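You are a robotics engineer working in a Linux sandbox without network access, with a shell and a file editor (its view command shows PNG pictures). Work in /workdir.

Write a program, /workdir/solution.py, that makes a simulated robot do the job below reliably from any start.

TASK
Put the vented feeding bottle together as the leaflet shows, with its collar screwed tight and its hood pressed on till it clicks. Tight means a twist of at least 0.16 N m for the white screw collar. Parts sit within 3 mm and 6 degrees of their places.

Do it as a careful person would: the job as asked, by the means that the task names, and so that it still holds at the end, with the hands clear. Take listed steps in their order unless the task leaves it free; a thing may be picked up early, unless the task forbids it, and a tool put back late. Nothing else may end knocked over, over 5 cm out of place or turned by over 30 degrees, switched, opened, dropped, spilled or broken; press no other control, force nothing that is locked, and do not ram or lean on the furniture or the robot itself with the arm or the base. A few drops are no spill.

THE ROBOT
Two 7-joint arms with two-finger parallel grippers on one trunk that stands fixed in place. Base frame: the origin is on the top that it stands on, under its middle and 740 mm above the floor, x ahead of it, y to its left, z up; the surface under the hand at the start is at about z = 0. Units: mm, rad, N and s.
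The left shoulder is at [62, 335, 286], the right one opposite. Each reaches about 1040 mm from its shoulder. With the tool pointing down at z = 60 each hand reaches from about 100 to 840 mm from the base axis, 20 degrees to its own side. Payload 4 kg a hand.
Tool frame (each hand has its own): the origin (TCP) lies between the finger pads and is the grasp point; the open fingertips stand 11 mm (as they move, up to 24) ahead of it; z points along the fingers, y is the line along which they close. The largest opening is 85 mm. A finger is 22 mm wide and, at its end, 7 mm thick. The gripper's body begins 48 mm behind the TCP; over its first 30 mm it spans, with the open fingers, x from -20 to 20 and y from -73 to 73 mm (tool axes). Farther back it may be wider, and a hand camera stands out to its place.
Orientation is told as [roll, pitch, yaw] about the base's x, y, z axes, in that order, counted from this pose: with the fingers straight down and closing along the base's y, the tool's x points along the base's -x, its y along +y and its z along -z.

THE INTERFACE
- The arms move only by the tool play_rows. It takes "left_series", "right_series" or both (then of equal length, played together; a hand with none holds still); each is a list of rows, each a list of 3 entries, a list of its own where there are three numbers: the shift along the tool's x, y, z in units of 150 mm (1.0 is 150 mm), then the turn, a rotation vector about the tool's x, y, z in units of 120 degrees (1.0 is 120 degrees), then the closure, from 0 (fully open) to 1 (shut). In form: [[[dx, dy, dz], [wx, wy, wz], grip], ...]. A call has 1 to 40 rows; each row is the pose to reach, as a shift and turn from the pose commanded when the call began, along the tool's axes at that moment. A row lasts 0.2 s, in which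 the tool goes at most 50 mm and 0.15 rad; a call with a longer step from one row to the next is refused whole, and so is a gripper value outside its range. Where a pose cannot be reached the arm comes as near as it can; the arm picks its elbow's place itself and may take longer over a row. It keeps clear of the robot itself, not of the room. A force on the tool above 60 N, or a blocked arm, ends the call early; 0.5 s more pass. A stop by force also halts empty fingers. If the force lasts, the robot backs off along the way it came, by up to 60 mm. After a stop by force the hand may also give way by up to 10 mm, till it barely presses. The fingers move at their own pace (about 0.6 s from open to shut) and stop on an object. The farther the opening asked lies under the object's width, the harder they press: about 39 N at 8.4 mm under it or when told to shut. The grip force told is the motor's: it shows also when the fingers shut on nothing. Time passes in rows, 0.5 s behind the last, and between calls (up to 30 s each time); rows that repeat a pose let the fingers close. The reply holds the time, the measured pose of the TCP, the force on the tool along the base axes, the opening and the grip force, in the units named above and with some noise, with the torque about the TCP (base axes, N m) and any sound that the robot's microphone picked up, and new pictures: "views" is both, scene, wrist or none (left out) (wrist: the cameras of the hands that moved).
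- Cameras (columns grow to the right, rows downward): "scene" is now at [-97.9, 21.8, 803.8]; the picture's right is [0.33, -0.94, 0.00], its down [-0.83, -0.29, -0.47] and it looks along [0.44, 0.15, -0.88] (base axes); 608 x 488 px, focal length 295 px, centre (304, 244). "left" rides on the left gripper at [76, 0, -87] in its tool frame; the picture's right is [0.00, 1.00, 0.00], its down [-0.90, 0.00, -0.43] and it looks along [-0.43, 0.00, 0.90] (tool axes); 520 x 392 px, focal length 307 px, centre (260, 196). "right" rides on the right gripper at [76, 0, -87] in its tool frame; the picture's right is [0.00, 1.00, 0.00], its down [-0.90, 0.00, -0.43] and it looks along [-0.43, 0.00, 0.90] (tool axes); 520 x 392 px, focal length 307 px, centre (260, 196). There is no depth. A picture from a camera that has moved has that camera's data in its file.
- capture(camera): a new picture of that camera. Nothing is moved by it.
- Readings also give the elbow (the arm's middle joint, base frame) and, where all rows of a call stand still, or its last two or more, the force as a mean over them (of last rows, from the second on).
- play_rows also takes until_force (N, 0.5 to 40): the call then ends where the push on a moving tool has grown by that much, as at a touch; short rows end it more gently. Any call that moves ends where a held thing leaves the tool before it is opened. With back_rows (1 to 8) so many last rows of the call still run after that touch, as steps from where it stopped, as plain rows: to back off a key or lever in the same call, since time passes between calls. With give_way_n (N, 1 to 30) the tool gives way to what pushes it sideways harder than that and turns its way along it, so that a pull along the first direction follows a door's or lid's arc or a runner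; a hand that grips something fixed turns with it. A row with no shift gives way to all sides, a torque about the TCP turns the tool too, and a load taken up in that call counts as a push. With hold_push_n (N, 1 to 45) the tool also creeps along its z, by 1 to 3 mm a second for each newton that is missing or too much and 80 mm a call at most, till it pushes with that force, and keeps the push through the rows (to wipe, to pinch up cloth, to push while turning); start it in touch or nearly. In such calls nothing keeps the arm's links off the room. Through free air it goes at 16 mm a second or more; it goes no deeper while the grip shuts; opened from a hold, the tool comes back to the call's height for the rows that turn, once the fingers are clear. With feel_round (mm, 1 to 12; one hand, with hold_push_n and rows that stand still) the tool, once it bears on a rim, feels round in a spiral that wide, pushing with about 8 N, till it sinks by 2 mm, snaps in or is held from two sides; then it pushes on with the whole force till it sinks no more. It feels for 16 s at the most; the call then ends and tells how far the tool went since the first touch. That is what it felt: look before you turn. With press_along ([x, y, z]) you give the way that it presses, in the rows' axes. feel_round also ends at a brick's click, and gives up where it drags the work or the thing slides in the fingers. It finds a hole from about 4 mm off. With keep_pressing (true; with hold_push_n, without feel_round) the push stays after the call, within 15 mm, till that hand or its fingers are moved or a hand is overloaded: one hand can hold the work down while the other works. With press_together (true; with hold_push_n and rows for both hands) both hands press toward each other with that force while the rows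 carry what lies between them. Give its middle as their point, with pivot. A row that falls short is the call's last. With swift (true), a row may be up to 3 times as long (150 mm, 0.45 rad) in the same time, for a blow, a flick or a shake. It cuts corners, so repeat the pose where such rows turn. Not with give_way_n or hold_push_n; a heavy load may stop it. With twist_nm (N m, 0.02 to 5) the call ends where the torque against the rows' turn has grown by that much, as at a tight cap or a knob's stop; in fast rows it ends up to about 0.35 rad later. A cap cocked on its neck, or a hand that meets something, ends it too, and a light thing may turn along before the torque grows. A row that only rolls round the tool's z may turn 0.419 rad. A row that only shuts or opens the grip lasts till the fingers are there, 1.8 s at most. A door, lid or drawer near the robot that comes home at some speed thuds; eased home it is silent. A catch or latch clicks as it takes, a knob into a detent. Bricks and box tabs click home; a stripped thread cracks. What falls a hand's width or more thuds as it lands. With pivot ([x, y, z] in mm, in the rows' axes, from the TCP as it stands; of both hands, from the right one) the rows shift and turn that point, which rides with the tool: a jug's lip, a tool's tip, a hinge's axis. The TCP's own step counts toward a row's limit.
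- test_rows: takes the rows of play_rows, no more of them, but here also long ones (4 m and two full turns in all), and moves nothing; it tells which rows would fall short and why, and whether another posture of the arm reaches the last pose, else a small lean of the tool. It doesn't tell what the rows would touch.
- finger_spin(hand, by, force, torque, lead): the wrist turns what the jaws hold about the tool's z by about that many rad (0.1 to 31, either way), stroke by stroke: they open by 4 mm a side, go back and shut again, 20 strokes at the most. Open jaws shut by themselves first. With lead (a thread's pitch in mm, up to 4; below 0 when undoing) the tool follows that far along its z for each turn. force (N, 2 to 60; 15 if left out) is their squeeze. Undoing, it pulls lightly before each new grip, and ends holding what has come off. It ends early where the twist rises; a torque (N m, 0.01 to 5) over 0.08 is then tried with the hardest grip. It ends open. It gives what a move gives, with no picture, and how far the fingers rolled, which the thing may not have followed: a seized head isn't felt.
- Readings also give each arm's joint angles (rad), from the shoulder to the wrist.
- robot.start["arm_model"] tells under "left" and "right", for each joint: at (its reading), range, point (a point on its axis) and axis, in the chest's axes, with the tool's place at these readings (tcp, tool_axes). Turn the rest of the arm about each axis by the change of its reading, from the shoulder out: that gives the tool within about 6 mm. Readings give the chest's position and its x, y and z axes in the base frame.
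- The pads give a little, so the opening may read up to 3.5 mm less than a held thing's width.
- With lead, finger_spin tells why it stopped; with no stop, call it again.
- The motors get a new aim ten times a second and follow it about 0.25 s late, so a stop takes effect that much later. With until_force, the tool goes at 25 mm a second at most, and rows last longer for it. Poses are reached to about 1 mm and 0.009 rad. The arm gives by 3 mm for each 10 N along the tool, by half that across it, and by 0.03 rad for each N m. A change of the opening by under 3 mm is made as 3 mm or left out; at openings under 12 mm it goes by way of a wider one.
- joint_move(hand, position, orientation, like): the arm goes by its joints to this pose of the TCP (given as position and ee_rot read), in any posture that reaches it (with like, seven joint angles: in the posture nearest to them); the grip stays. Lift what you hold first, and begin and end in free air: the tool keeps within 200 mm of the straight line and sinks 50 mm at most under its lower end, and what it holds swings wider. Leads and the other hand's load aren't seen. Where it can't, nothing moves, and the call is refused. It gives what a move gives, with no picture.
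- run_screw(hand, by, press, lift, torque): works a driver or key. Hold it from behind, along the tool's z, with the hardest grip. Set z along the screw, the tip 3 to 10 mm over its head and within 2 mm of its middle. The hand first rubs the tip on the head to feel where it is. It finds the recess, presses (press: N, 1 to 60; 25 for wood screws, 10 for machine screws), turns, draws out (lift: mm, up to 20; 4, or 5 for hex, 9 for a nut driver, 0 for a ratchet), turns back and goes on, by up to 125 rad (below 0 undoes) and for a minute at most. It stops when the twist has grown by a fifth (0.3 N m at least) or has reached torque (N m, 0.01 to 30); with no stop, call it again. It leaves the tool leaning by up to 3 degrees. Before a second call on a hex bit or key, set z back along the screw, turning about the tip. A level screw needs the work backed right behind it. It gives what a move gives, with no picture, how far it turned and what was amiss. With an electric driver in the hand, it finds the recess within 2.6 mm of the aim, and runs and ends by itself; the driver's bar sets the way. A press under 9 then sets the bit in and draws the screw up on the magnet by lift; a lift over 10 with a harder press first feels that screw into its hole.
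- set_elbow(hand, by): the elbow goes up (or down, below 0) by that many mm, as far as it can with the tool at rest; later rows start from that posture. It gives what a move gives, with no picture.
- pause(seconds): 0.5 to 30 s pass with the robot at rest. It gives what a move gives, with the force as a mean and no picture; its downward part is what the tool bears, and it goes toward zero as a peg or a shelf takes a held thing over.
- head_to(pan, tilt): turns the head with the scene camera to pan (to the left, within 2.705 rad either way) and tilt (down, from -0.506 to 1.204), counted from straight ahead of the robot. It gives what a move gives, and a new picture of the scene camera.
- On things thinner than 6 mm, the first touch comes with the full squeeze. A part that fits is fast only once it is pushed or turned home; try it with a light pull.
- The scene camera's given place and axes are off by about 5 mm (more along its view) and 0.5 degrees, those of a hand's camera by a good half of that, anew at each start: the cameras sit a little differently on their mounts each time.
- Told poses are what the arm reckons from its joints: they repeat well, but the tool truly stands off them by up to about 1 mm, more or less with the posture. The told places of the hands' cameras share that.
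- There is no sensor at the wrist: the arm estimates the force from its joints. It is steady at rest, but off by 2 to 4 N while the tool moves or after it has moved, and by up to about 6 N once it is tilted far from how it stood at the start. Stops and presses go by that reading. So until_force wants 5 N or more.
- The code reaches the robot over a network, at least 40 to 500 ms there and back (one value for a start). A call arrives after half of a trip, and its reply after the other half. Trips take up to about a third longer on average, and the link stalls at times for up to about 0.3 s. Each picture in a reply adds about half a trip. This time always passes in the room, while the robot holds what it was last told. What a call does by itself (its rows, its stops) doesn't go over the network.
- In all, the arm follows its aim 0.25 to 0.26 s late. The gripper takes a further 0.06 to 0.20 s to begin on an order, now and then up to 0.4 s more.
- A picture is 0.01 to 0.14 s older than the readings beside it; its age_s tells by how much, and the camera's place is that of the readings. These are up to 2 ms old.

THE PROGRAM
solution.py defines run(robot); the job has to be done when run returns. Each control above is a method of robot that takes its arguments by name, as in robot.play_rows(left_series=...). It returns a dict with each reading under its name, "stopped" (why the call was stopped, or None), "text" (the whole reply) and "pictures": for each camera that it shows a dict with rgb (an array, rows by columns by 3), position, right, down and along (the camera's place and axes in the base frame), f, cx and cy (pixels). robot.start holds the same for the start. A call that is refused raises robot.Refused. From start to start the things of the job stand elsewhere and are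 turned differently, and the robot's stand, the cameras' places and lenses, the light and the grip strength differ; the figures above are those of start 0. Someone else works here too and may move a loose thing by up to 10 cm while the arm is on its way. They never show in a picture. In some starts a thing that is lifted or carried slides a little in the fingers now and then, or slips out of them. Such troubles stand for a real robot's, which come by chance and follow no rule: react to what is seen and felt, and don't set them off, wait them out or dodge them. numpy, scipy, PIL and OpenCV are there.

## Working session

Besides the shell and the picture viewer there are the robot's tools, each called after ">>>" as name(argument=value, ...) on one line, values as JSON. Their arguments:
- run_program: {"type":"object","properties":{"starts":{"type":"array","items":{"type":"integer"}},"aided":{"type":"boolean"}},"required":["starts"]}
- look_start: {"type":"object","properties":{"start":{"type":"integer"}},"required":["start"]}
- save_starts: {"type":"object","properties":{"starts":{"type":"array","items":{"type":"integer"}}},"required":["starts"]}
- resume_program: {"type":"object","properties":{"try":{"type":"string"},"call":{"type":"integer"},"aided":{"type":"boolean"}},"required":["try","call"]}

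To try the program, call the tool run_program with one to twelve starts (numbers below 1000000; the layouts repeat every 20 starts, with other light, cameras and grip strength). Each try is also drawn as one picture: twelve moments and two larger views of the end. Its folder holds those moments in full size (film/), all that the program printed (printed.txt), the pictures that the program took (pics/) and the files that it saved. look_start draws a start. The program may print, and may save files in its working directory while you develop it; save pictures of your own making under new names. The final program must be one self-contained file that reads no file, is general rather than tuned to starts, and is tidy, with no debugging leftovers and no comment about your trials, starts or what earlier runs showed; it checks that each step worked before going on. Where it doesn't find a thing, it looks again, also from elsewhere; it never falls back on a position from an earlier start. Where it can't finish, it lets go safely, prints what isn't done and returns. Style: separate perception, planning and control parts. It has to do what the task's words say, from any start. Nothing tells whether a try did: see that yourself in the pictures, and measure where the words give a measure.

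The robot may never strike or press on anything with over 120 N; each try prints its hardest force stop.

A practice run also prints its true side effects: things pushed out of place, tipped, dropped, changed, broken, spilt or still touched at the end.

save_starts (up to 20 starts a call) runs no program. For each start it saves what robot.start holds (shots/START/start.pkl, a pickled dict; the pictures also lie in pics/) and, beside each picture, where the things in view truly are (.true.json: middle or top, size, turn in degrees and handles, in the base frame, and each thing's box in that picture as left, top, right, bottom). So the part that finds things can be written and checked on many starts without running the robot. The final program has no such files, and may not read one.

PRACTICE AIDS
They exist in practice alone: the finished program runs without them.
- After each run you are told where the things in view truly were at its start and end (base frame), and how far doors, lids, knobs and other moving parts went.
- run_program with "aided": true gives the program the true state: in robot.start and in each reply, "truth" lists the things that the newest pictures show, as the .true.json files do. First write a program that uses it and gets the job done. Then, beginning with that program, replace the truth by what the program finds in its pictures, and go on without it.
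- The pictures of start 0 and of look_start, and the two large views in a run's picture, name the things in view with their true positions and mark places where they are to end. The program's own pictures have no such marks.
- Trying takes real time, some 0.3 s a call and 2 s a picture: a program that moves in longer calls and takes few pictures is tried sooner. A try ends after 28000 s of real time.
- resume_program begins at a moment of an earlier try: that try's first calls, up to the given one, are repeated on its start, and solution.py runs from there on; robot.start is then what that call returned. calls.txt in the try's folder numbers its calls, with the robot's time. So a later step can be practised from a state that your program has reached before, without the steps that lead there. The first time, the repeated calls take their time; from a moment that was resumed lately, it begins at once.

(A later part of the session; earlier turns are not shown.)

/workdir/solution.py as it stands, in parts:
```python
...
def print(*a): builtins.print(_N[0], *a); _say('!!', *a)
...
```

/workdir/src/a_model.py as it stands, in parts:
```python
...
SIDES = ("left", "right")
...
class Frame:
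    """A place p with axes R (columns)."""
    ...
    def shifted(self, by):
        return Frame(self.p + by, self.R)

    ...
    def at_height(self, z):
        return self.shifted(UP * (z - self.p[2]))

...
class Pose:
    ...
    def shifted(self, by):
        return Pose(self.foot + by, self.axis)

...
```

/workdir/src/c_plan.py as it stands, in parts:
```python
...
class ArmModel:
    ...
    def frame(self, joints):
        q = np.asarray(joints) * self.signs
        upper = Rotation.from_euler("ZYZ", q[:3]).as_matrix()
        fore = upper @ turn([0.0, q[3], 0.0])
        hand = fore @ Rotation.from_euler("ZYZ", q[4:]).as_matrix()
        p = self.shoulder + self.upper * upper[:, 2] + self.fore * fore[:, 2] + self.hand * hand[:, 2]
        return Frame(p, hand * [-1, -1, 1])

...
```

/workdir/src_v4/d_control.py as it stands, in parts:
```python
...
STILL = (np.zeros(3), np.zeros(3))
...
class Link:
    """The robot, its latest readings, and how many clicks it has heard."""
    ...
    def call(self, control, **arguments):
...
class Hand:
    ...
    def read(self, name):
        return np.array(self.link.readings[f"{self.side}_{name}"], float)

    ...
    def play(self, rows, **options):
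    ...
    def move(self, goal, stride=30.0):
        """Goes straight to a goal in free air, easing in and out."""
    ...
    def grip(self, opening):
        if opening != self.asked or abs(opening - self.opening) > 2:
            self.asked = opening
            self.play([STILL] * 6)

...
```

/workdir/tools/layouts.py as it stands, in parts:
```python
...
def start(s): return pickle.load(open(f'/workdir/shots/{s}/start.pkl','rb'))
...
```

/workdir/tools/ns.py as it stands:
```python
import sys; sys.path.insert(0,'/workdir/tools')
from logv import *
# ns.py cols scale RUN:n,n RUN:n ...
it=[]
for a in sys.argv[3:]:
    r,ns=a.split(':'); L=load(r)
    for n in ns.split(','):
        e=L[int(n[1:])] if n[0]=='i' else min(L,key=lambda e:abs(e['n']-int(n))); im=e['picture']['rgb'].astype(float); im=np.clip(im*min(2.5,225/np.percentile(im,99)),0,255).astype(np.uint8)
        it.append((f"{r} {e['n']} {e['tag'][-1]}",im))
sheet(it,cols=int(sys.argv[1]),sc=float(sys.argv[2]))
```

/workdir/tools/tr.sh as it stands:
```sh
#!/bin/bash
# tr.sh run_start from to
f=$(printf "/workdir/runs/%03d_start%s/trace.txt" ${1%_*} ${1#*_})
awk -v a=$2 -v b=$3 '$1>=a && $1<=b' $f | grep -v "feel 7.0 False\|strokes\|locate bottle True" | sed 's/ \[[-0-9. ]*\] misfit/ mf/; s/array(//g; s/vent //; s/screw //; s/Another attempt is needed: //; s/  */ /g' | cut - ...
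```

>>> run_program(starts=[50,51,52,53,54,55,56,57,58,59,65,85], aided=true)

```text
start 50: the program ran to its end; ended at 661 s after 301 calls; force stops 0; side effects: none; picture: runs/037_start50/film.png
truly, at the start (base frame, mm): wide-neck feeding bottle middle [244.0, 10.0, 63.0], turned -89.0 degrees; blue vent tube middle [220.0, 213.0, 65.0], turned -55.0 degrees; green vent plug middle [248.0, 146.0, 13.0], turned -55.0 degrees; yellow latex teat middle [256.0, -92.0, 25.0], turned -86.0 degrees; white screw collar middle [293.0, -158.0, 21.0], turned -86.0 degrees; blue teat hood middle [264.0, -228.0, 25.0], turned -86.0 degrees; feeding bottle leaflet middle [490.0, -96.0, 133.0], turned -96.0 degrees; teat parts tray middle [275.0, -159.0, 7.0], turned -86.0 degrees; vent parts tray middle [232.0, 178.0, 32.0], turned -55.0 degrees
truly, at the end (base frame, mm): wide-neck feeding bottle middle [245.0, 9.0, 63.0], turned -89.0 degrees; yellow latex teat middle [246.0, 9.0, 156.0], turned -83.0 degrees; white screw collar middle [245.0, 9.0, 131.0], turned -86.0 degrees; blue teat hood middle [245.0, 9.0, 163.0], turned -81.0 degrees; feeding bottle leaflet middle [490.0, -96.0, 133.0], turned -96.0 degrees; vent parts tray middle [232.0, 178.0, 32.0], turned -55.0 degrees; teat parts tray middle [276.0, -159.0, 7.0], turned -87.0 degrees
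120 Another attempt is needed: the teat doesn't sit right.
137 Another attempt is needed: the teat slipped out of the fingers.
155 Another attempt is needed: the teat slipped out of the fingers.
300 The bottle is put together: the collar is tight and the hood has clicked.

start 51: the program ran to its end; ended at 576 s after 258 calls; force stops 0; side effects: none; picture: runs/037_start51/film.png
truly, at the start (base frame, mm): wide-neck feeding bottle middle [220.0, 60.0, 63.0], turned -90.0 degrees; blue vent tube middle [295.0, 239.0, 65.0], turned -104.0 degrees; green vent plug middle [263.0, 175.0, 13.0], turned -104.0 degrees; yellow latex teat middle [252.0, -42.0, 25.0], turned -80.0 degrees; white screw collar middle [297.0, -103.0, 21.0], turned -80.0 degrees; blue teat hood middle [276.0, -176.0, 25.0], turned -80.0 degrees; feeding bottle leaflet middle [510.0, -3.0, 133.0], turned -95.0 degrees; teat parts tray middle [279.0, -106.0, 7.0], turned -80.0 degrees; vent parts tray middle [276.0, 208.0, 32.0], turned -104.0 degrees
truly, at the end (base frame, mm): wide-neck feeding bottle middle [223.0, 58.0, 63.0], turned -90.0 degrees; yellow latex teat middle [223.0, 58.0, 156.0], turned -110.0 degrees; white screw collar middle [223.0, 58.0, 131.0], turned -80.0 degrees; blue teat hood middle [223.0, 58.0, 163.0], turned -81.0 degrees; vent parts tray middle [276.0, 208.0, 32.0], turned -104.0 degrees; teat parts tray middle [279.0, -107.0, 7.0], turned -80.0 degrees; feeding bottle leaflet middle [510.0, -3.0, 133.0], turned -95.0 degrees
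94 Another attempt is needed: the teat is not where it was.
257 The bottle is put together: the collar is tight and the hood has clicked.

start 52: the program ran to its end; ended at 491 s after 220 calls; force stops 0; side effects: none; picture: runs/037_start52/film.png
truly, at the start (base frame, mm): wide-neck feeding bottle middle [231.0, 40.0, 63.0], turned -79.0 degrees; blue vent tube middle [283.0, 263.0, 65.0], turned -103.0 degrees; green vent plug middle [253.0, 198.0, 13.0], turned -103.0 degrees; yellow latex teat middle [167.0, -56.0, 25.0], turned -92.0 degrees; white screw collar middle [197.0, -125.0, 21.0], turned -92.0 degrees; blue teat hood middle [162.0, -192.0, 25.0], turned -92.0 degrees; feeding bottle leaflet middle [505.0, -7.0, 133.0], turned -83.0 degrees; vent parts tray middle [265.0, 231.0, 32.0], turned -103.0 degrees; teat parts tray middle [179.0, -124.0, 7.0], turned -92.0 degrees
truly, at the end (base frame, mm): wide-neck feeding bottle middle [229.0, 40.0, 63.0], turned -78.0 degrees; blue vent tube middle [229.0, 40.0, 73.0], turned -102.0 degrees; yellow latex teat middle [229.0, 40.0, 156.0], turned -30.0 degrees; white screw collar middle [229.0, 40.0, 131.0], turned -90.0 degrees; blue teat hood middle [229.0, 40.0, 163.0], turned -92.0 degrees; feeding bottle leaflet middle [505.0, -7.0, 133.0], turned -83.0 degrees; teat parts tray middle [180.0, -124.0, 7.0], turned -92.0 degrees; vent parts tray middle [265.0, 231.0, 32.0], turned -103.0 degrees
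219 The bottle is put together: the collar is tight and the hood has clicked.

start 53: the program ran to its end; ended at 502 s after 229 calls; force stops 0; side effects: none; picture: runs/037_start53/film.png
truly, at the start (base frame, mm): wide-neck feeding bottle middle [197.0, 8.0, 63.0], turned -102.0 degrees; blue vent tube middle [293.0, 186.0, 65.0], turned -98.0 degrees; green vent plug middle [268.0, 119.0, 13.0], turned -98.0 degrees; yellow latex teat middle [239.0, -99.0, 25.0], turned -104.0 degrees; white screw collar middle [254.0, -173.0, 21.0], turned -104.0 degrees; blue teat hood middle [206.0, -231.0, 25.0], turned -104.0 degrees; feeding bottle leaflet middle [542.0, -35.0, 133.0], turned -84.0 degrees; vent parts tray middle [278.0, 153.0, 32.0], turned -98.0 degrees; teat parts tray middle [237.0, -169.0, 7.0], turned -104.0 degrees
truly, at the end (base frame, mm): wide-neck feeding bottle middle [197.0, 9.0, 63.0], turned -102.0 degrees; blue vent tube middle [198.0, 9.0, 73.0], turned -101.0 degrees; yellow latex teat middle [198.0, 8.0, 156.0], turned -104.0 degrees; white screw collar middle [197.0, 9.0, 131.0], turned -103.0 degrees; blue teat hood middle [197.0, 9.0, 163.0], turned -104.0 degrees; vent parts tray middle [278.0, 153.0, 32.0], turned -98.0 degrees; teat parts tray middle [237.0, -169.0, 7.0], turned -104.0 degrees; feeding bottle leaflet middle [542.0, -35.0, 133.0], turned -84.0 degrees
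122 Another attempt is needed: the screw collar is not where it was.
228 The bottle is put together: the collar is tight and the hood has clicked.

start 54: the program ran to its end; ended at 576 s after 254 calls; force stops 0; side effects: none; picture: runs/037_start54/film.png
truly, at the start (base frame, mm): wide-neck feeding bottle middle [213.0, 72.0, 63.0], turned -96.0 degrees; blue vent tube middle [314.0, 244.0, 65.0], turned -88.0 degrees; green vent plug middle [302.0, 173.0, 13.0], turned -88.0 degrees; yellow latex teat middle [230.0, -49.0, 25.0], turned -92.0 degrees; white screw collar middle [261.0, -118.0, 21.0], turned -92.0 degrees; blue teat hood middle [226.0, -185.0, 25.0], turned -92.0 degrees; feeding bottle leaflet middle [532.0, -35.0, 133.0], turned -79.0 degrees; vent parts tray middle [305.0, 209.0, 32.0], turned -88.0 degrees; teat parts tray middle [243.0, -117.0, 7.0], turned -92.0 degrees
truly, at the end (base frame, mm): wide-neck feeding bottle middle [211.0, 71.0, 63.0], turned -94.0 degrees; yellow latex teat middle [211.0, 71.0, 156.0], turned -85.0 degrees; white screw collar middle [211.0, 71.0, 131.0], turned -90.0 degrees; blue teat hood middle [211.0, 71.0, 163.0], turned -92.0 degrees; vent parts tray middle [305.0, 209.0, 32.0], turned -88.0 degrees; teat parts tray middle [245.0, -116.0, 7.0], turned -92.0 degrees; feeding bottle leaflet middle [532.0, -35.0, 133.0], turned -79.0 degrees
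118 Another attempt is needed: the teat doesn't sit right.
253 The bottle is put together: the collar is tight and the hood has clicked.

start 55: the program ran to its end; ended at 445 s after 204 calls; force stops 0; side effects: none; picture: runs/037_start55/film.png
truly, at the start (base frame, mm): wide-neck feeding bottle middle [540.0, -80.0, 63.0], turned 0.0 degrees; blue vent tube middle [355.0, -114.0, 65.0], turned 21.0 degrees; green vent plug middle [426.0, -104.0, 13.0], turned 21.0 degrees; yellow latex teat middle [631.0, -81.0, 25.0], turned 3.0 degrees; white screw collar middle [697.0, -45.0, 21.0], turned 3.0 degrees; blue teat hood middle [767.0, -74.0, 25.0], turned 3.0 degrees; feeding bottle leaflet middle [438.0, 178.0, 133.0], turned -12.0 degrees; vent parts tray middle [391.0, -111.0, 32.0], turned 21.0 degrees
truly, at the end (base frame, mm): wide-neck feeding bottle middle [541.0, -78.0, 63.0], turned 0.0 degrees; yellow latex teat middle [541.0, -78.0, 156.0], turned -117.0 degrees; white screw collar middle [541.0, -78.0, 131.0], turned 6.0 degrees; blue teat hood middle [541.0, -78.0, 163.0], turned 3.0 degrees; feeding bottle leaflet middle [438.0, 178.0, 133.0], turned -12.0 degrees; vent parts tray middle [391.0, -111.0, 32.0], turned 21.0 degrees; teat parts tray middle [698.0, -63.0, 7.0], turned 3.0 degrees
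203 The bottle is put together: the collar is tight and the hood has clicked.

start 56: the program ran to its end; ended at 509 s after 216 calls; force stops 0; side effects: none; picture: runs/037_start56/film.png
truly, at the start (base frame, mm): wide-neck feeding bottle middle [221.0, 40.0, 63.0], turned -84.0 degrees; blue vent tube middle [197.0, 237.0, 65.0], turned -81.0 degrees; green vent plug middle [193.0, 166.0, 13.0], turned -81.0 degrees; yellow latex teat middle [240.0, -91.0, 25.0], turned -100.0 degrees; white screw collar middle [261.0, -164.0, 21.0], turned -100.0 degrees; blue teat hood middle [216.0, -225.0, 25.0], turned -100.0 degrees; feeding bottle leaflet middle [567.0, -113.0, 133.0], turned -93.0 degrees; teat parts tray middle [243.0, -161.0, 7.0], turned -100.0 degrees; vent parts tray middle [192.0, 201.0, 32.0], turned -81.0 degrees
truly, at the end (base frame, mm): wide-neck feeding bottle middle [223.0, 38.0, 63.0], turned -91.0 degrees; yellow latex teat middle [223.0, 37.0, 156.0], turned -111.0 degrees; white screw collar middle [223.0, 38.0, 131.0], turned -107.0 degrees; blue teat hood middle [223.0, 38.0, 163.0], turned -101.0 degrees; vent parts tray middle [192.0, 201.0, 32.0], turned -81.0 degrees; teat parts tray middle [243.0, -161.0, 7.0], turned -100.0 degrees
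215 The bottle is put together: the collar is tight and the hood has clicked.

start 57: the program ran to its end; ended at 491 s after 218 calls; force stops 0; side effects: none; picture: runs/037_start57/film.png
truly, at the start (base frame, mm): wide-neck feeding bottle middle [540.0, -92.0, 63.0], turned 13.0 degrees; blue vent tube middle [349.0, -83.0, 65.0], turned -18.0 degrees; green vent plug middle [411.0, -119.0, 13.0], turned -18.0 degrees; yellow latex teat middle [656.0, -106.0, 25.0], turned 0.0 degrees; white screw collar middle [724.0, -73.0, 21.0], turned 0.0 degrees; blue teat hood middle [792.0, -105.0, 25.0], turned 0.0 degrees; feeding bottle leaflet middle [574.0, 195.0, 133.0], turned -18.0 degrees; vent parts tray middle [379.0, -104.0, 32.0], turned -18.0 degrees; teat parts tray middle [724.0, -91.0, 7.0], turned 0.0 degrees
truly, at the end (base frame, mm): wide-neck feeding bottle middle [542.0, -90.0, 63.0], turned 12.0 degrees; yellow latex teat middle [542.0, -90.0, 156.0], turned -4.0 degrees; white screw collar middle [542.0, -90.0, 131.0], turned 0.0 degrees; blue teat hood middle [542.0, -90.0, 163.0], turned 1.0 degrees; vent parts tray middle [379.0, -104.0, 32.0], turned -18.0 degrees; feeding bottle leaflet middle [574.0, 195.0, 133.0], turned -18.0 degrees; teat parts tray middle [721.0, -100.0, 7.0], turned 1.0 degrees
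84 Another attempt is needed: the teat is not where it was.
217 The bottle is put together: the collar is tight and the hood has clicked.

start 58: the program ran to its end; ended at 466 s after 216 calls; force stops 0; side effects: none; picture: runs/037_start58/film.png
truly, at the start (base frame, mm): wide-neck feeding bottle middle [450.0, -82.0, 63.0], turned 10.0 degrees; blue vent tube middle [239.0, -121.0, 65.0], turned 8.0 degrees; green vent plug middle [310.0, -127.0, 13.0], turned 8.0 degrees; yellow latex teat middle [546.0, -136.0, 25.0], turned 2.0 degrees; white screw collar middle [613.0, -101.0, 21.0], turned 2.0 degrees; blue teat hood middle [682.0, -131.0, 25.0], turned 2.0 degrees; feeding bottle leaflet middle [376.0, 230.0, 133.0], turned 15.0 degrees; teat parts tray middle [614.0, -119.0, 7.0], turned 2.0 degrees; vent parts tray middle [275.0, -126.0, 32.0], turned 8.0 degrees
truly, at the end (base frame, mm): wide-neck feeding bottle middle [451.0, -81.0, 63.0], turned 11.0 degrees; yellow latex teat middle [450.0, -81.0, 156.0], turned -1.0 degrees; white screw collar middle [451.0, -81.0, 131.0], turned 3.0 degrees; blue teat hood middle [451.0, -81.0, 163.0], turned 2.0 degrees; teat parts tray middle [614.0, -119.0, 7.0], turned 2.0 degrees; vent parts tray middle [275.0, -126.0, 32.0], turned 8.0 degrees; feeding bottle leaflet middle [376.0, 230.0, 133.0], turned 15.0 degrees
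215 The bottle is put together: the collar is tight and the hood has clicked.

start 59: the program ran to its end; ended at 486 s after 210 calls; force stops 0; side effects: none; picture: runs/037_start59/film.png
truly, at the start (base frame, mm): wide-neck feeding bottle middle [282.0, 145.0, 63.0], turned -81.0 degrees; blue vent tube middle [295.0, 333.0, 65.0], turned -89.0 degrees; green vent plug middle [280.0, 263.0, 13.0], turned -89.0 degrees; yellow latex teat middle [272.0, -2.0, 25.0], turned -96.0 degrees; white screw collar middle [298.0, -73.0, 21.0], turned -96.0 degrees; blue teat hood middle [258.0, -137.0, 25.0], turned -96.0 degrees; feeding bottle leaflet middle [557.0, 174.0, 133.0], turned -90.0 degrees; teat parts tray middle [280.0, -71.0, 7.0], turned -96.0 degrees; vent parts tray middle [285.0, 298.0, 32.0], turned -89.0 degrees
truly, at the end (base frame, mm): wide-neck feeding bottle middle [280.0, 146.0, 63.0], turned -84.0 degrees; yellow latex teat middle [279.0, 146.0, 156.0], turned -96.0 degrees; white screw collar middle [280.0, 146.0, 131.0], turned -98.0 degrees; blue teat hood middle [280.0, 146.0, 163.0], turned -96.0 degrees; vent parts tray middle [285.0, 298.0, 32.0], turned -89.0 degrees; feeding bottle leaflet middle [557.0, 174.0, 133.0], turned -90.0 degrees; teat parts tray middle [280.0, -71.0, 7.0], turned -96.0 degrees
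209 The bottle is put together: the collar is tight and the hood has clicked.

start 65: the program ran to its end; ended at 606 s after 281 calls; force stops 0; side effects: none; picture: runs/037_start65/film.png
truly, at the start (base frame, mm): wide-neck feeding bottle middle [130.0, 130.0, 63.0], turned -78.0 degrees; blue vent tube middle [201.0, 337.0, 65.0], turned -89.0 degrees; green vent plug middle [187.0, 266.0, 13.0], turned -89.0 degrees; yellow latex teat middle [189.0, -4.0, 25.0], turned -65.0 degrees; white screw collar middle [248.0, -52.0, 21.0], turned -65.0 degrees; blue teat hood middle [246.0, -128.0, 25.0], turned -65.0 degrees; feeding bottle leaflet middle [508.0, 105.0, 133.0], turned -93.0 degrees; teat parts tray middle [231.0, -60.0, 7.0], turned -65.0 degrees
truly, at the end (base frame, mm): wide-neck feeding bottle middle [130.0, 129.0, 63.0], turned -77.0 degrees; yellow latex teat middle [129.0, 128.0, 156.0], turned -63.0 degrees; white screw collar middle [130.0, 129.0, 131.0], turned -64.0 degrees; blue teat hood middle [130.0, 129.0, 163.0], turned -69.0 degrees; vent parts tray middle [192.0, 302.0, 32.0], turned -89.0 degrees; teat parts tray middle [231.0, -60.0, 7.0], turned -65.0 degrees
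66 Another attempt is needed: the vent plug slipped out of the fingers.
107 Another attempt is needed: the vent plug slipped out of the fingers.
280 The bottle is put together: the collar is tight and the hood has clicked.

start 85: the program ran to its end; ended at 473 s after 211 calls; force stops 0; side effects: none; picture: runs/037_start85/film.png
truly, at the start (base frame, mm): wide-neck feeding bottle middle [130.0, 130.0, 63.0], turned -78.0 degrees; blue vent tube middle [201.0, 337.0, 65.0], turned -89.0 degrees; green vent plug middle [187.0, 266.0, 13.0], turned -89.0 degrees; yellow latex teat middle [189.0, -4.0, 25.0], turned -65.0 degrees; white screw collar middle [248.0, -52.0, 21.0], turned -65.0 degrees; blue teat hood middle [246.0, -128.0, 25.0], turned -65.0 degrees; feeding bottle leaflet middle [508.0, 105.0, 133.0], turned -93.0 degrees; teat parts tray middle [231.0, -60.0, 7.0], turned -65.0 degrees; vent parts tray middle [191.0, 302.0, 32.0], turned -89.0 degrees
truly, at the end (base frame, mm): wide-neck feeding bottle middle [132.0, 130.0, 63.0], turned -79.0 degrees; yellow latex teat middle [133.0, 130.0, 156.0], turned -64.0 degrees; white screw collar middle [132.0, 130.0, 131.0], turned -66.0 degrees; blue teat hood middle [132.0, 130.0, 163.0], turned -66.0 degrees; vent parts tray middle [191.0, 302.0, 32.0], turned -89.0 degrees; teat parts tray middle [231.0, -59.0, 7.0], turned -65.0 degrees
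210 The bottle is put together: the collar is tight and the hood has clicked.
```

```bash
cd /workdir; tools/tr.sh 37_50 95 200 200; echo ======; tools/tr.sh 37_54 90 160 200
```

```text
 97 measure l teat True 0.85/1.0 err [ 0. -1.4 0. ] tilt 0.0/0 mf +0.3
103 take_up teat 0.39/0.8 32.8 13.1 [ 0.4 -0.9 23.1] [-2.5 -0. 2.5]
106 follow teat True 0.53/0.7 [-8. -0.9 8.3 -0. ] [-7.1 3.6 0.8 10.2] err [ 0.7 1.7 -6.4] tilt 10.3/11 32.8 13.2
109 follow teat True 0.53/0.7 [-0.3 0.1 0.1 -0.1] [-0.2 0. -0. -0. ] err [ 2. 1.2 -5.7] tilt 0.3/14 32.8 12.9
111 feel 6.0 True z 171.9 seat [-0. -0.4 6.7]
113 feel 6.0 True z 171.5 goal [-0.1 -0.6 14.3]
114 feel 25.0 False z 159.0 goal [ 1.3 -0.4 8. ]
118 inspect teat 0.71/1.0 [ 5.8 -2.9 6.5] err [-7.8 1.4 2. ] tilt 1.4/23
120 inspect teat 0.58/2.0 [ 6.1 -2.9 7. ] err [-7.3 1.5 2.5] tilt 1.2/23
120 !! the teat doesn't sit right.
121 rivals teat [273. -2.]/146 0.31 127 [273. -1.]/146 0.31 126 [272. -3.]/146 0.31 131 [273. -3.]/147 0.30 127 [276. -4.]/16 0.19 238
121 locate teat False 0.82/0.6 
121 inspect teat 0.57/1.0 [-0.7 0.3 0.9] err [-6.3 1. -3.6] tilt 0.4/23
125 measure l teat True 0.63/1.0 err [-3.2 2.2 -3. ] tilt 4.6/23 mf +0.2
127 measure l teat True 0.85/1.0 err [ 0.2 -0.1 -2.6] tilt 21.4/23 mf +1.4
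131 measure l teat True 0.84/1.0 err [ 0.1 -0.2 -1.5] tilt 22.5/23 mf +1.1
136 take_up teat 0.59/0.8 31.0 7.6 [ 0.2 -0.3 23.8] [ 1.4 -0. 1.2]
137 !! the teat slipped out of the fingers.
141 rivals teat [244. 84.]/126 0.32 117 [224. 62.]/143 0.30 131 [246. 83.]/129 0.29 128 [233. 84.]/118 0.29 154 [232. 84.]/118 0.29 154
141 locate teat False 0.90/0.6 
141 inspect teat 0.71/1.0 [ 0.5 -1.9 5.3] err [-4.3 2.1 0.7] tilt 8.0/21
145 measure l teat True 0.77/1.0 err [-1.4 2. 0.3] tilt 13.7/21 mf -2.7
147 measure l teat True 0.87/1.0 err [-0. 0.5 -0.8] tilt 20.2/21 mf +0.2
151 measure l teat True 0.86/1.0 err [-0. 0.4 -1.4] tilt 21.1/21 mf +0.2
154 take_up teat 0.72/0.8 33.5 12.4 [-0.4 -0.1 23.9] [ 0.2 0. -0.9]
155 !! the teat slipped out of the fingers.
175 rivals teat
175 locate teat False 
175 inspect teat 0.61/5.5 [-0.1 0.1 0. ] err [-7.7 1.9 -4.5] tilt 0.2/18
178 measure r teat True 0.86/1.0 err [ 1.1 -2.8 -4. ] tilt 17.4/18 mf +0.7
180 measure r teat True 0.88/1.0 err [ 0.9 -2.4 -2.4] tilt 18.0/18 mf +1.2
184 measure r teat True 0.86/1.0 err [ 0.9 -2.2 -1.8] tilt 18.2/18 mf +0.6
187 take_up teat 0.71/0.8 35.6 32.4 [ 1.5 0.8 24.8] [ 1.9 0. -1.1]
190 follow teat True 0.65/0.8 [ 0.5 -0.2 -1.2 1. ] [ 0.8 -0.2 -1.7 0. ] err [ 2.7 -5.1 -2.1] tilt 0.3/6 35.6 31.9
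193 follow teat True 0.68/0.8 [ 1.4 0.3 -2.3 -0.1] [ 1.4 0.3 -2.4 0. ] err [ 3.5 -5.1 -1. ] tilt 0.4/6 35.6 32.2
196 feel 6.0 True z 169.2 seat [ 0.3 -0.4 4.3]
198 feel 6.0 True z 161.9 goal [-0.5 0.5 5. ]
======
 90 measure l teat True 0.82/1.0 err [-0.2 0.3 -0. ] tilt 0.0/0 mf +0.6
 93 measure l teat True 0.81/1.0 err [ 0.1 0.1 -0.1] tilt 0.0/0 mf +2.5
 97 measure l teat True 0.81/1.0 err [ 0.1 0.1 -0.1] tilt 0.0/0 mf +4.5
101 take_up teat 0.36/0.7 33.2 10.4 [ 0.1 3.4 22.4] [-2.5 0. 2.5]
104 follow teat True 0.47/0.8 [-8.2 3.4 3.9 0. ] [-7.2 0.2 7.7 -6.9] err [ -3.6 5.1 -11.9] tilt 6.9/10 33.2 10.2
107 follow teat True 0.46/0.8 [-0.5 -0. 0.5 -0.2] [-0.5 -0. 0.6 -0. ] err [ -4.1 5.6 -11.6] tilt 0.1/13 33.2 9.8
110 feel 6.0 True z 169.5 seat [ 0.4 -0.4 -0. ]
112 feel 6.0 True z 167.4 goal [ 0.6 -0.3 5.9]
116 inspect teat 0.61/1.0 [6. 0. 6.6] err [-2.7 -2.8 1.8] tilt 10.3/19
118 inspect teat 0.63/2.0 [4.9 0.7 3.1] err [-4. -1.6 -1.6] tilt 8.8/19
118 !! the teat doesn't sit right.
119 rivals teat [206. 109.]/142 0.33 101 [209. 107.]/150 0.31 112 [209. 106.]/155 0.30 90 [206. 105.]/159 0.27 63 [202. 113.]/124 0.27 127
119 locate teat False 0.96/0.5 
119 inspect teat 0.69/1.0 [ 0.7 -2.1 6.1] err [-7.4 -0.9 1.6] tilt 2.2/19
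123 measure l teat True 0.84/1.0 err [-7.3 -0.5 1.8] tilt 3.6/19 mf +0.0
125 measure l teat True 0.74/1.0 err [-5.2 -0.3 1.4] tilt 4.7/19 mf +1.6
129 measure l teat True 0.86/1.0 err [-1. 0.1 -1.4] tilt 20.2/19 mf +3.5
134 take_up teat 0.74/0.9 35.6 25.7 [-2.8 0.2 25.3] [ 1.7 0. -1.4]
137 follow teat True 0.77/0.9 [ 0.5 -0.2 -1.2 0. ] [ 0.7 -0.2 -1.5 -0. ] err [-0.8 -0.3 -2. ] tilt 0.2/1 35.6 26.0
140 follow teat True 0.79/0.9 [ 1.1 0.1 -1.4 0.3] [ 1.1 0.1 -1.4 0. ] err [-1.5 -0. -1.6] tilt 0.3/1 35.6 25.8
143 feel 6.0 True z 162.9 seat [ 0.2 0.8 -2.6]
145 feel 6.0 True z 162.2 goal [ 0.2 -0. 4.8]
149 inspect teat 0.91/1.0 [ 0.6 0.5 -1.9] err [-1.1 0.2 -1.4] tilt 0.7/0
153 measure l collar True 0.64/1.0 err [-0.7 -1. 0. ] tilt 0.0/0 mf -5.0
155 measure l collar True 0.66/1.0 err [-0.8 -0.9 0. ] tilt 0.0/0 mf +0.0
159 measure l collar True 0.53/1.0 err [-0.8 -0.6 -0. ] tilt 0.0/0 mf +0.8
```

```bash
cd /workdir; tools/tr.sh 37_65 55 150 200; echo =====; tools/tr.sh 37_51 88 150 200
```

```text
 55 measure r plug True 0.84/1.0 err [1.1 0.1 0. ] tilt 0.0/0 mf +0.2
 57 measure r plug True 0.91/1.0 err [1.4 0.1 0.1] tilt 0.0/0 mf +0.5
 61 measure r plug True 0.82/0.9 err [ 1.6 -0. 0.1] tilt 0.0/0 mf +0.2
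 64 take_up plug 0.73/0.8 23.9 34.3 [ 4.2 -0.1 25.5] [ 0.6 -0. -0.4]
 66 play_rows heard: thud
 66 !! the plug slipped out of the fingers.
 70 rivals plug [145. 178.]/176 0.42 290 [145. 178.]/173 0.42 290 [145. 178.]/173 0.42 290 [143. 179.]/178 0.42 286 [143. 179.]/172 0.42 290
 70 locate plug False 0.84/1.0 
 70 rivals bottle
 70 locate bottle False err [-10.6 -51. 127. ] tilt 0.0/180
 73 rivals plug [145. 178.]/173 0.55 581 [145. 178.]/174 0.55 581 [144. 179.]/174 0.55 581 [143. 179.]/179 0.54 572 [144. 178.]/170 0.54 581
 73 locate plug True 0.81/2.0 err [ 1.4 -0.9 1.8] tilt 178.8/180
 74 turning_over plug ('right', [-0.3, -0.3, -0.9]), [480. , -8.1, 426.7]), [-0. , 0.4, 0.9]), 0.7272505758403556, [ 239.9, -330. , 33.8]))
 77 measure r plug True 0.96/1.0 err [1.3 1.1 1.4] tilt 180.0/180 mf +0.1
 79 measure r plug True 0.97/1.0 err [0.6 0.7 0.5] tilt 180.0/180 mf +0.4
 83 measure r plug True 0.79/1.0 err [ 0.2 -0.2 -0.3] tilt 180.0/180 mf +0.8
107 !! the plug slipped out of the fingers.
111 rivals plug [ 241. -332.]/5 0.44 332 [ 241. -332.]/5 0.44 332 [ 241. -332.]/7 0.44 332 [ 241. -331.]/6 0.44 332 [ 241. -331.]/5 0.44 332
111 locate plug True 0.84/1.0 err [ 2.6 -1.9 2. ] tilt 1.0/0
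112 rivals bottle
112 locate bottle False err [ 0.1 -0.2 0. ] tilt 0.0/0
123 measure r plug True 0.81/1.0 err [ 2.9 -0.1 1.7] tilt 0.0/0 mf -1.2
125 measure r plug True 0.85/1.0 err [ 2.8 -0.4 1.5] tilt 0.0/0 mf +0.2
129 measure r plug True 0.76/0.9 err [ 2.1 -0.3 0.7] tilt 0.0/0 mf +0.4
134 take_up plug 0.74/0.7 23.7 33.8 [ 3.8 -0.2 24.8] [ 0.3 -0. -0.3]
137 follow plug True 0.73/0.7 [-0.7 0.1 0.3 0.6] [-0.5 0.1 0.1 -0. ] err [ 2.2 -0. 0.1] tilt 0.2/0 23.7 33.3
140 follow plug True 0.73/0.7 [-1. -0.1 0.4 -0.4] [-1.2 -0.1 0.7 -0. ] err [2. 0.2 0.1] tilt 0.1/0 23.7 34.2
143 feel 6.0 True z 165.9 seat [ 0. -0.1 4.7]
144 feel 18.0 True z 162.1 seat [0.5 0.7 1. ]
148 inspect plug 0.77/1.0 [-1.3 -0.1 0.1] err [ 0.8 -0.3 0.1] tilt 0.3/1
=====
 89 measure l teat True 0.85/1.0 err [ 0.9 -1.2 0.1] tilt 0.0/0 mf +1.1
 91 measure l teat True 0.84/1.0 err [ 0.9 -0.5 0.1] tilt 0.0/0 mf +1.1
 94 measure l teat False 0.08/1.0 NOCOL err [-45.1 1.5 0.1] tilt 0.0/0 mf -2.9
 94 !! the teat is not where it was.
 96 rivals teat [298. -43.]/7 0.45 395 [298. -43.]/9 0.43 375 [298. -43.]/11 0.43 375 [298. -44.]/15 0.40 371 [299. -43.]/16 0.39 371
 96 locate teat False 0.90/1.0 
 99 rivals teat [298. -44.]/8 0.55 768 [298. -44.]/15 0.53 748 [298. -43.]/12 0.53 740 [298. -44.]/9 0.51 719 [297. -46.]/21 0.51 794
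 99 locate teat True 0.82/2.0 err [-0.6 2.5 10.2] tilt 7.8/0
103 measure l teat True 0.84/1.0 err [-0.2 1.1 10.3] tilt 6.6/0 mf +0.0
105 measure l teat True 0.89/1.0 err [-1.9 2. 10.2] tilt 8.1/0 mf +0.2
107 measure l teat True 0.80/1.0 err [-0.1 1. 10.3] tilt 4.1/0 mf +0.3
110 measure l teat True 0.85/1.0 err [-0. -0.9 8.7] tilt 0.0/0 mf +4.0
114 measure l teat True 0.73/1.0 err [-0.3 -0.9 8. ] tilt 0.0/0 mf +3.2
117 take_up teat 0.48/0.8 30.4 5.1 [ 0.3 0.3 23.7] [ 2.5 -0. -2.5]
120 follow teat True 0.60/0.8 [ 2.7 0.3 -3.4 0. ] [-0.7 -0. -1.1 5.3] err [-0.3 -1.1 9.8] tilt 5.2/0 30.4 4.8
123 follow teat True 0.58/0.8 [ 0.3 0.2 -0.8 0.1] [ 0.4 0.3 -0.9 0. ] err [-0.3 -0.6 9.7] tilt 0.4/5 30.4 5.1
126 feel 6.0 True z 180.1 seat [-0.2 -0.7 17.1]
129 follow teat True 0.56/0.8 [ 0.4 0.3 -0.9 0. ] [-0.5 -0.4 -1.1 6.2] err [ 0.2 -1.3 10.9] tilt 6.3/2 34.3 22.2
132 follow teat True 0.60/0.8 [-0.1 -0.1 0.5 -0.9] [ 0.1 -0.1 0. -0. ] err [ 0.4 -0.5 10.9] tilt 0.4/5 34.3 22.2
135 feel 6.0 True z 181.5 seat [ 0.2 -0.1 19.8]
138 follow teat True 0.59/0.8 [ 0.3 0.1 -0.3 -0.3] [ 0.3 0.1 -0.4 0. ] err [ 0.2 0.1 10.9] tilt 0.5/5 34.3 21.7
141 follow teat True 0.63/0.8 [ 0.4 -0. -0.5 0. ] [ 0.5 -0. -0.5 0. ] err [-0.3 -0.2 10.7] tilt 0.3/4 34.3 21.9
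144 feel 6.0 True z 172.5 seat [ 0.2 -0. 10.8]
146 feel 6.0 True z 161.9 goal [ 0.2 -0.9 8.2]
150 inspect teat 0.88/1.0 [0.9 0.1 6.5] err [ 1.2 -0. 7. ] tilt 2.0/0
```

```bash
cd /workdir; python3 tools/ns.py 4 0.75 37_51:91,96,103,110,114,117,123,129,150 37_50:97,103,106 37_54:97,101,104,134
```

```text
(no output)
```

View /workdir/tmp/a.png

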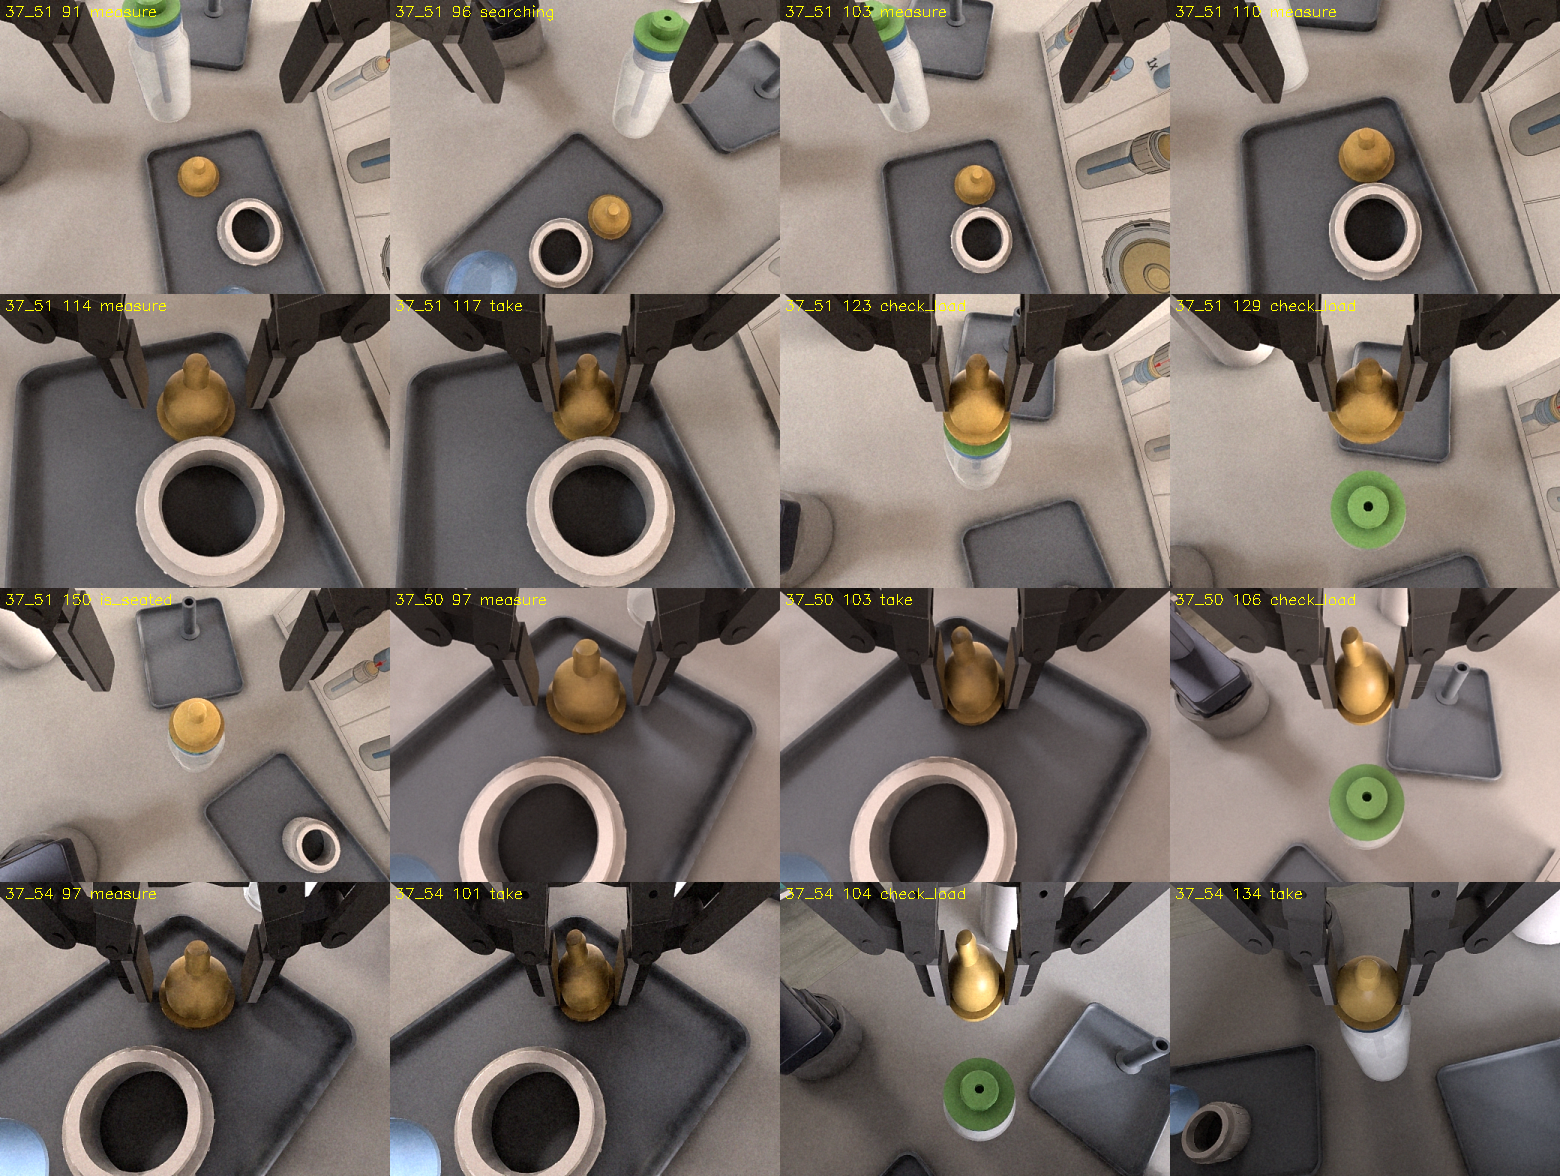

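```bash
cd /workdir; cd src; cat a_model.py b_see.py c_plan.py d_control.py > ../solution.py; cd ..; cat >> solution.py <<'E'

def run(robot):
    np.set_printoptions(precision=1, suppress=True)
    link = Link(robot)
    class A: side="left"
    h = Hand(link, A)
    def teat(r): return [t for t in r["truth"] if "latex" in t["name"]][0]
    f0 = h.frame; c0 = np.array(teat(robot.start)["centre"]); c = c0
    rng = np.random.default_rng(0)
    def close(ops):
        link.call("play_rows", left_series=[[[0,0,0],[0,0,0],1-o/85] for o in ops]); h.asked = ops[-1]
    profiles = dict(direct=[30]*6, steps=[40]*3+[36.6]*2+[33.3]*2+[30]*4, d33=[33]*6, d27=[27]*6)
    for rep in range(6):
        for name, ops in profiles.items():
            for dz in (-1, 0.5):
                h.asked = 53; h.play([STILL]*4)
                r = link.call("capture", camera="left"); t = teat(r); c = np.array(t["centre"])
                if t["tilt"] > 5 or np.linalg.norm(c - c0) > 25: print("lost", t); return
                h.move(Frame(f0.p + (c - c0) * [1,1,0] + [*rng.normal(0,.5,2), 0], f0.R).at_height(31.75+dz))
                z = h.frame.p[2]; close(ops)
                out=[(round(h.opening,1), float(h.read("finger_force")))]
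                for k in range(2):
                    link.call("pause", seconds=0.5); out.append((round(h.opening,1), float(h.read("finger_force"))))
                t = teat(link.call("capture", camera="left"))
                print(name, dz, '%.1f' % z, out, np.array(t["centre"]) - c, t["tilt"])
E
```

```text
(no output)
```

>>> resume_program(try="037_start50", call=97, aided=true)

```text
start 50: the program ran to its end; ended at 449 s after 212 calls; force stops 0; side effects: none; picture: runs/038_start50/film.png
truly, at the start (base frame, mm): wide-neck feeding bottle middle [244.0, 10.0, 63.0], turned -89.0 degrees; blue vent tube middle [220.0, 213.0, 65.0], turned -55.0 degrees; green vent plug middle [248.0, 146.0, 13.0], turned -55.0 degrees; yellow latex teat middle [256.0, -92.0, 25.0], turned -86.0 degrees; white screw collar middle [293.0, -158.0, 21.0], turned -86.0 degrees; blue teat hood middle [264.0, -228.0, 25.0], turned -86.0 degrees; feeding bottle leaflet middle [490.0, -96.0, 133.0], turned -96.0 degrees; teat parts tray middle [275.0, -159.0, 7.0], turned -86.0 degrees; vent parts tray middle [232.0, 178.0, 32.0], turned -55.0 degrees
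truly, at the end (base frame, mm): wide-neck feeding bottle middle [244.0, 10.0, 63.0], turned -89.0 degrees; blue vent tube middle [245.0, 10.0, 73.0], turned -66.0 degrees; green vent plug middle [245.0, 10.0, 136.0], turned -55.0 degrees; yellow latex teat middle [241.0, -113.0, 25.0], turned -93.0 degrees; white screw collar middle [290.0, -161.0, 21.0], turned -85.0 degrees; blue teat hood middle [263.0, -232.0, 25.0], turned -85.0 degrees; teat parts tray middle [271.0, -164.0, 7.0], turned -85.0 degrees; feeding bottle leaflet middle [490.0, -96.0, 133.0], turned -96.0 degrees; vent parts tray middle [232.0, 178.0, 32.0], turned -55.0 degrees
direct -1 31.4 [(32.8, 12.3), (31.3, 4.8), (31.3, 5.6)] [ 0. -1.  0.] 0
direct 0.5 31.8 [(30.2, 7.2), (30.2, 6.9), (30.2, 7.1)] [-1.  0.  0.] 0
steps -1 31.1 [(33.1, 12.6), (26.6, 3.0), (26.6, 25.4)] [ 0. -1.  0.] 0
steps 0.5 31.7 [(29.5, 7.8), (29.5, 7.5), (29.5, 7.6)] [0. 0. 0.] 0
d33 -1 31.2 [(32.8, 2.3), (32.8, 1.9), (32.8, 2.3)] [-1. -1.  0.] 0
d33 0.5 32.6 [(33.5, 2.3), (33.5, 2.0), (33.5, 1.5)] [-2. -1.  0.] 0
d27 -1 30.3 [(27.7, 11.5), (28.4, 17.1), (29.2, 7.4)] [-1. -1.  0.] 0
d27 0.5 31.9 [(28.8, 9.5), (28.8, 9.3), (28.8, 9.2)] [-1. -1.  0.] 0
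direct -1 29.9 [(29.9, 12.4), (31.3, 4.9), (31.3, 4.4)] [0. 0. 0.] 0
direct 0.5 32.0 [(33.5, 3.3), (33.5, 0.0), (39.6, 0.1)] [ 0. -2.  0.] 0
steps -1 30.0 [(32.4, 13.5), (38.5, 1.9), (32.8, 0.0)] [0. 0. 0.] 0
steps 0.5 32.2 [(31.7, 10.4), (31.0, 5.0), (31.0, 4.9)] [-1. -1.  0.] 0
d33 -1 30.6 [(32.8, 2.0), (32.8, 2.8), (32.8, 1.8)] [ 0. -1.  0.] 0
d33 0.5 32.0 [(33.1, 2.3), (33.1, 2.0), (33.1, 1.8)] [-1. -1.  0.] 0
d27 -1 31.1 [(31.0, 14.9), (28.8, 9.2), (28.8, 8.5)] [ 0. -1.  0.] 0
d27 0.5 32.0 [(24.8, 29.4), (28.8, 10.1), (28.8, 8.7)] [-1. -1.  0.] 0
direct -1 31.6 [(32.0, 10.0), (30.2, 5.5), (30.2, 5.3)] [-1. -1.  0.] 0
direct 0.5 32.0 [(32.0, 7.8), (31.3, 11.6), (31.0, 9.4)] [ 0. -1.  0.] 0
steps -1 30.7 [(31.3, 5.5), (31.3, 4.8), (31.0, 5.2)] [-1.  0.  0.] 0
steps 0.5 32.1 [(32.4, 9.2), (32.4, 8.3), (32.8, 9.9)] [0. 0. 0.] 0
d33 -1 31.1 [(32.8, 2.3), (32.8, 2.3), (32.8, 2.2)] [-1.  0.  0.] 0
d33 0.5 31.2 [(33.5, 1.7), (33.5, 2.3), (33.5, 2.2)] [0. 0. 0.] 0
d27 -1 29.9 [(29.2, 8.5), (28.8, 8.3), (28.8, 8.5)] [-1. -2.  0.] 0
d27 0.5 32.1 [(28.8, 8.5), (28.8, 9.7), (28.8, 8.2)] [1. 0. 0.] 0
direct -1 30.4 [(29.2, 7.8), (29.2, 8.2), (29.2, 8.0)] [0. 0. 0.] 0
direct 0.5 31.9 [(29.2, 7.5), (29.2, 7.1), (29.2, 8.0)] [-1. -1.  0.] 0
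steps -1 30.6 [(33.1, 10.1), (32.8, 0.0), (33.5, 0.1)] [-1.  0.  0.] 0
steps 0.5 32.2 [(32.4, 10.9), (39.6, 1.0), (32.4, 1.8)] [-1. -1.  0.] 0
d33 -1 30.2 [(32.8, 2.2), (32.8, 2.5), (32.8, 2.7)] [ 0. -1.  0.] 0
d33 0.5 32.1 [(33.5, 1.6), (33.5, 1.5), (33.5, 2.7)] [-2. -1.  0.] 0
lost {'name': 'yellow latex teat', 'centre': [241.0, -113.0, 25.0], 'size': [46.0, 46.0, 41.0], 'yaw': -93.0, 'tilt': 0, 'foot_top_z': [4.0, 45.0]}
```

```bash
cd /workdir; cd src; cat a_model.py b_see.py c_plan.py d_control.py > ../solution.py; cd ..; cat >> solution.py <<'E'

def run(robot):
    np.set_printoptions(precision=1, suppress=True)
    link = Link(robot)
    class A: side=min(SIDES, key=lambda s: robot.start[s+"_position"][2])
    h = Hand(link, A)
    def look(): return [t for t in link.call("capture", camera=A.side)["truth"] if "latex" in t["name"]][0]
    f0 = h.frame; c0 = np.array(look()["centre"]); c = c0
    rng = np.random.default_rng(0)
    for rep in range(7):
        for op in (33, 32.3, 31.5):
            h.asked = 53; h.play([STILL]*4)
            t = look(); c = np.array(t["centre"])
            if t["tilt"] > 5 or np.linalg.norm(c - c0) > 25: print("lost", t); return
            g = Frame(f0.p + (c - c0) * [1,1,0] + [*rng.normal(0,.5,2), 0], f0.R).at_height(31.75+rng.uniform(-1.5,1.5))
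            h.move(g)
            z = h.frame.p[2]; h.grip(op)
            out=[(round(h.opening,1), float(h.read("finger_force")))]
            link.call("pause", seconds=0.5); out.append((round(h.opening,1), float(h.read("finger_force"))))
            a = np.array(look()["centre"]) - h.frame.p
            h.move(g.shifted([20, 0, 120])); t = look(); b = np.array(t["centre"]) - h.frame.p
            out.append((round(h.opening,1), float(h.read("finger_force"))))
            h.move(Frame(f0.p, f0.R).at_height(g.p[2] + 0.5))
            print(op, '%.1f' % z, out, b - a, t["tilt"])
E
```

```text
(no output)
```

>>> resume_program(try="037_start50", call=97, aided=true)

```text
start 50: the program crashed; ended at 243 s after 26 calls; force stops 0; side effects: none; picture: runs/039_start50/film.png
truly, at the start (base frame, mm): wide-neck feeding bottle middle [244.0, 10.0, 63.0], turned -89.0 degrees; blue vent tube middle [220.0, 213.0, 65.0], turned -55.0 degrees; green vent plug middle [248.0, 146.0, 13.0], turned -55.0 degrees; yellow latex teat middle [256.0, -92.0, 25.0], turned -86.0 degrees; white screw collar middle [293.0, -158.0, 21.0], turned -86.0 degrees; blue teat hood middle [264.0, -228.0, 25.0], turned -86.0 degrees; feeding bottle leaflet middle [490.0, -96.0, 133.0], turned -96.0 degrees; teat parts tray middle [275.0, -159.0, 7.0], turned -86.0 degrees; vent parts tray middle [232.0, 178.0, 32.0], turned -55.0 degrees
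truly, at the end (base frame, mm): wide-neck feeding bottle middle [244.0, 10.0, 63.0], turned -89.0 degrees; blue vent tube middle [245.0, 10.0, 73.0], turned -66.0 degrees; green vent plug middle [245.0, 10.0, 136.0], turned -55.0 degrees; yellow latex teat middle [266.0, -96.0, 25.0], turned -95.0 degrees; white screw collar middle [291.0, -150.0, 21.0], turned -87.0 degrees; blue teat hood middle [267.0, -219.0, 25.0], turned -86.0 degrees; teat parts tray middle [287.0, -142.0, 7.0], turned -89.0 degrees; feeding bottle leaflet middle [490.0, -96.0, 133.0], turned -96.0 degrees; vent parts tray middle [232.0, 178.0, 32.0], turned -55.0 degrees
33 29.8 [(32.8, 3.7), (32.8, 4.0), (32.8, 3.3)] [ 0.2  0.  -0.7] 1
32.3 33.1 [(31.7, 5.1), (32.0, 5.8), (31.7, 4.6)] [-0.2 -1.   0.4] 3
Traceback (most recent call last):
  File "solution.py", line 1916, in run
    h.move(g.shifted([20, 0, 120])); t = look(); b = np.array(t["centre"]) - h.frame.p
    ~~~~~~^^^^^^^^^^^^^^^^^^^^^^^^^
  File "solution.py", line 1396, in move
    raise Setback(f"the {self.side} hand didn't get where it was sent ({stopped or 'out of reach'})")
<run_path>.Setback: the left hand didn't get where it was sent (stopped in row 8 (left hand): the held thing left the tool; the commanded pose is now the measured one)
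```

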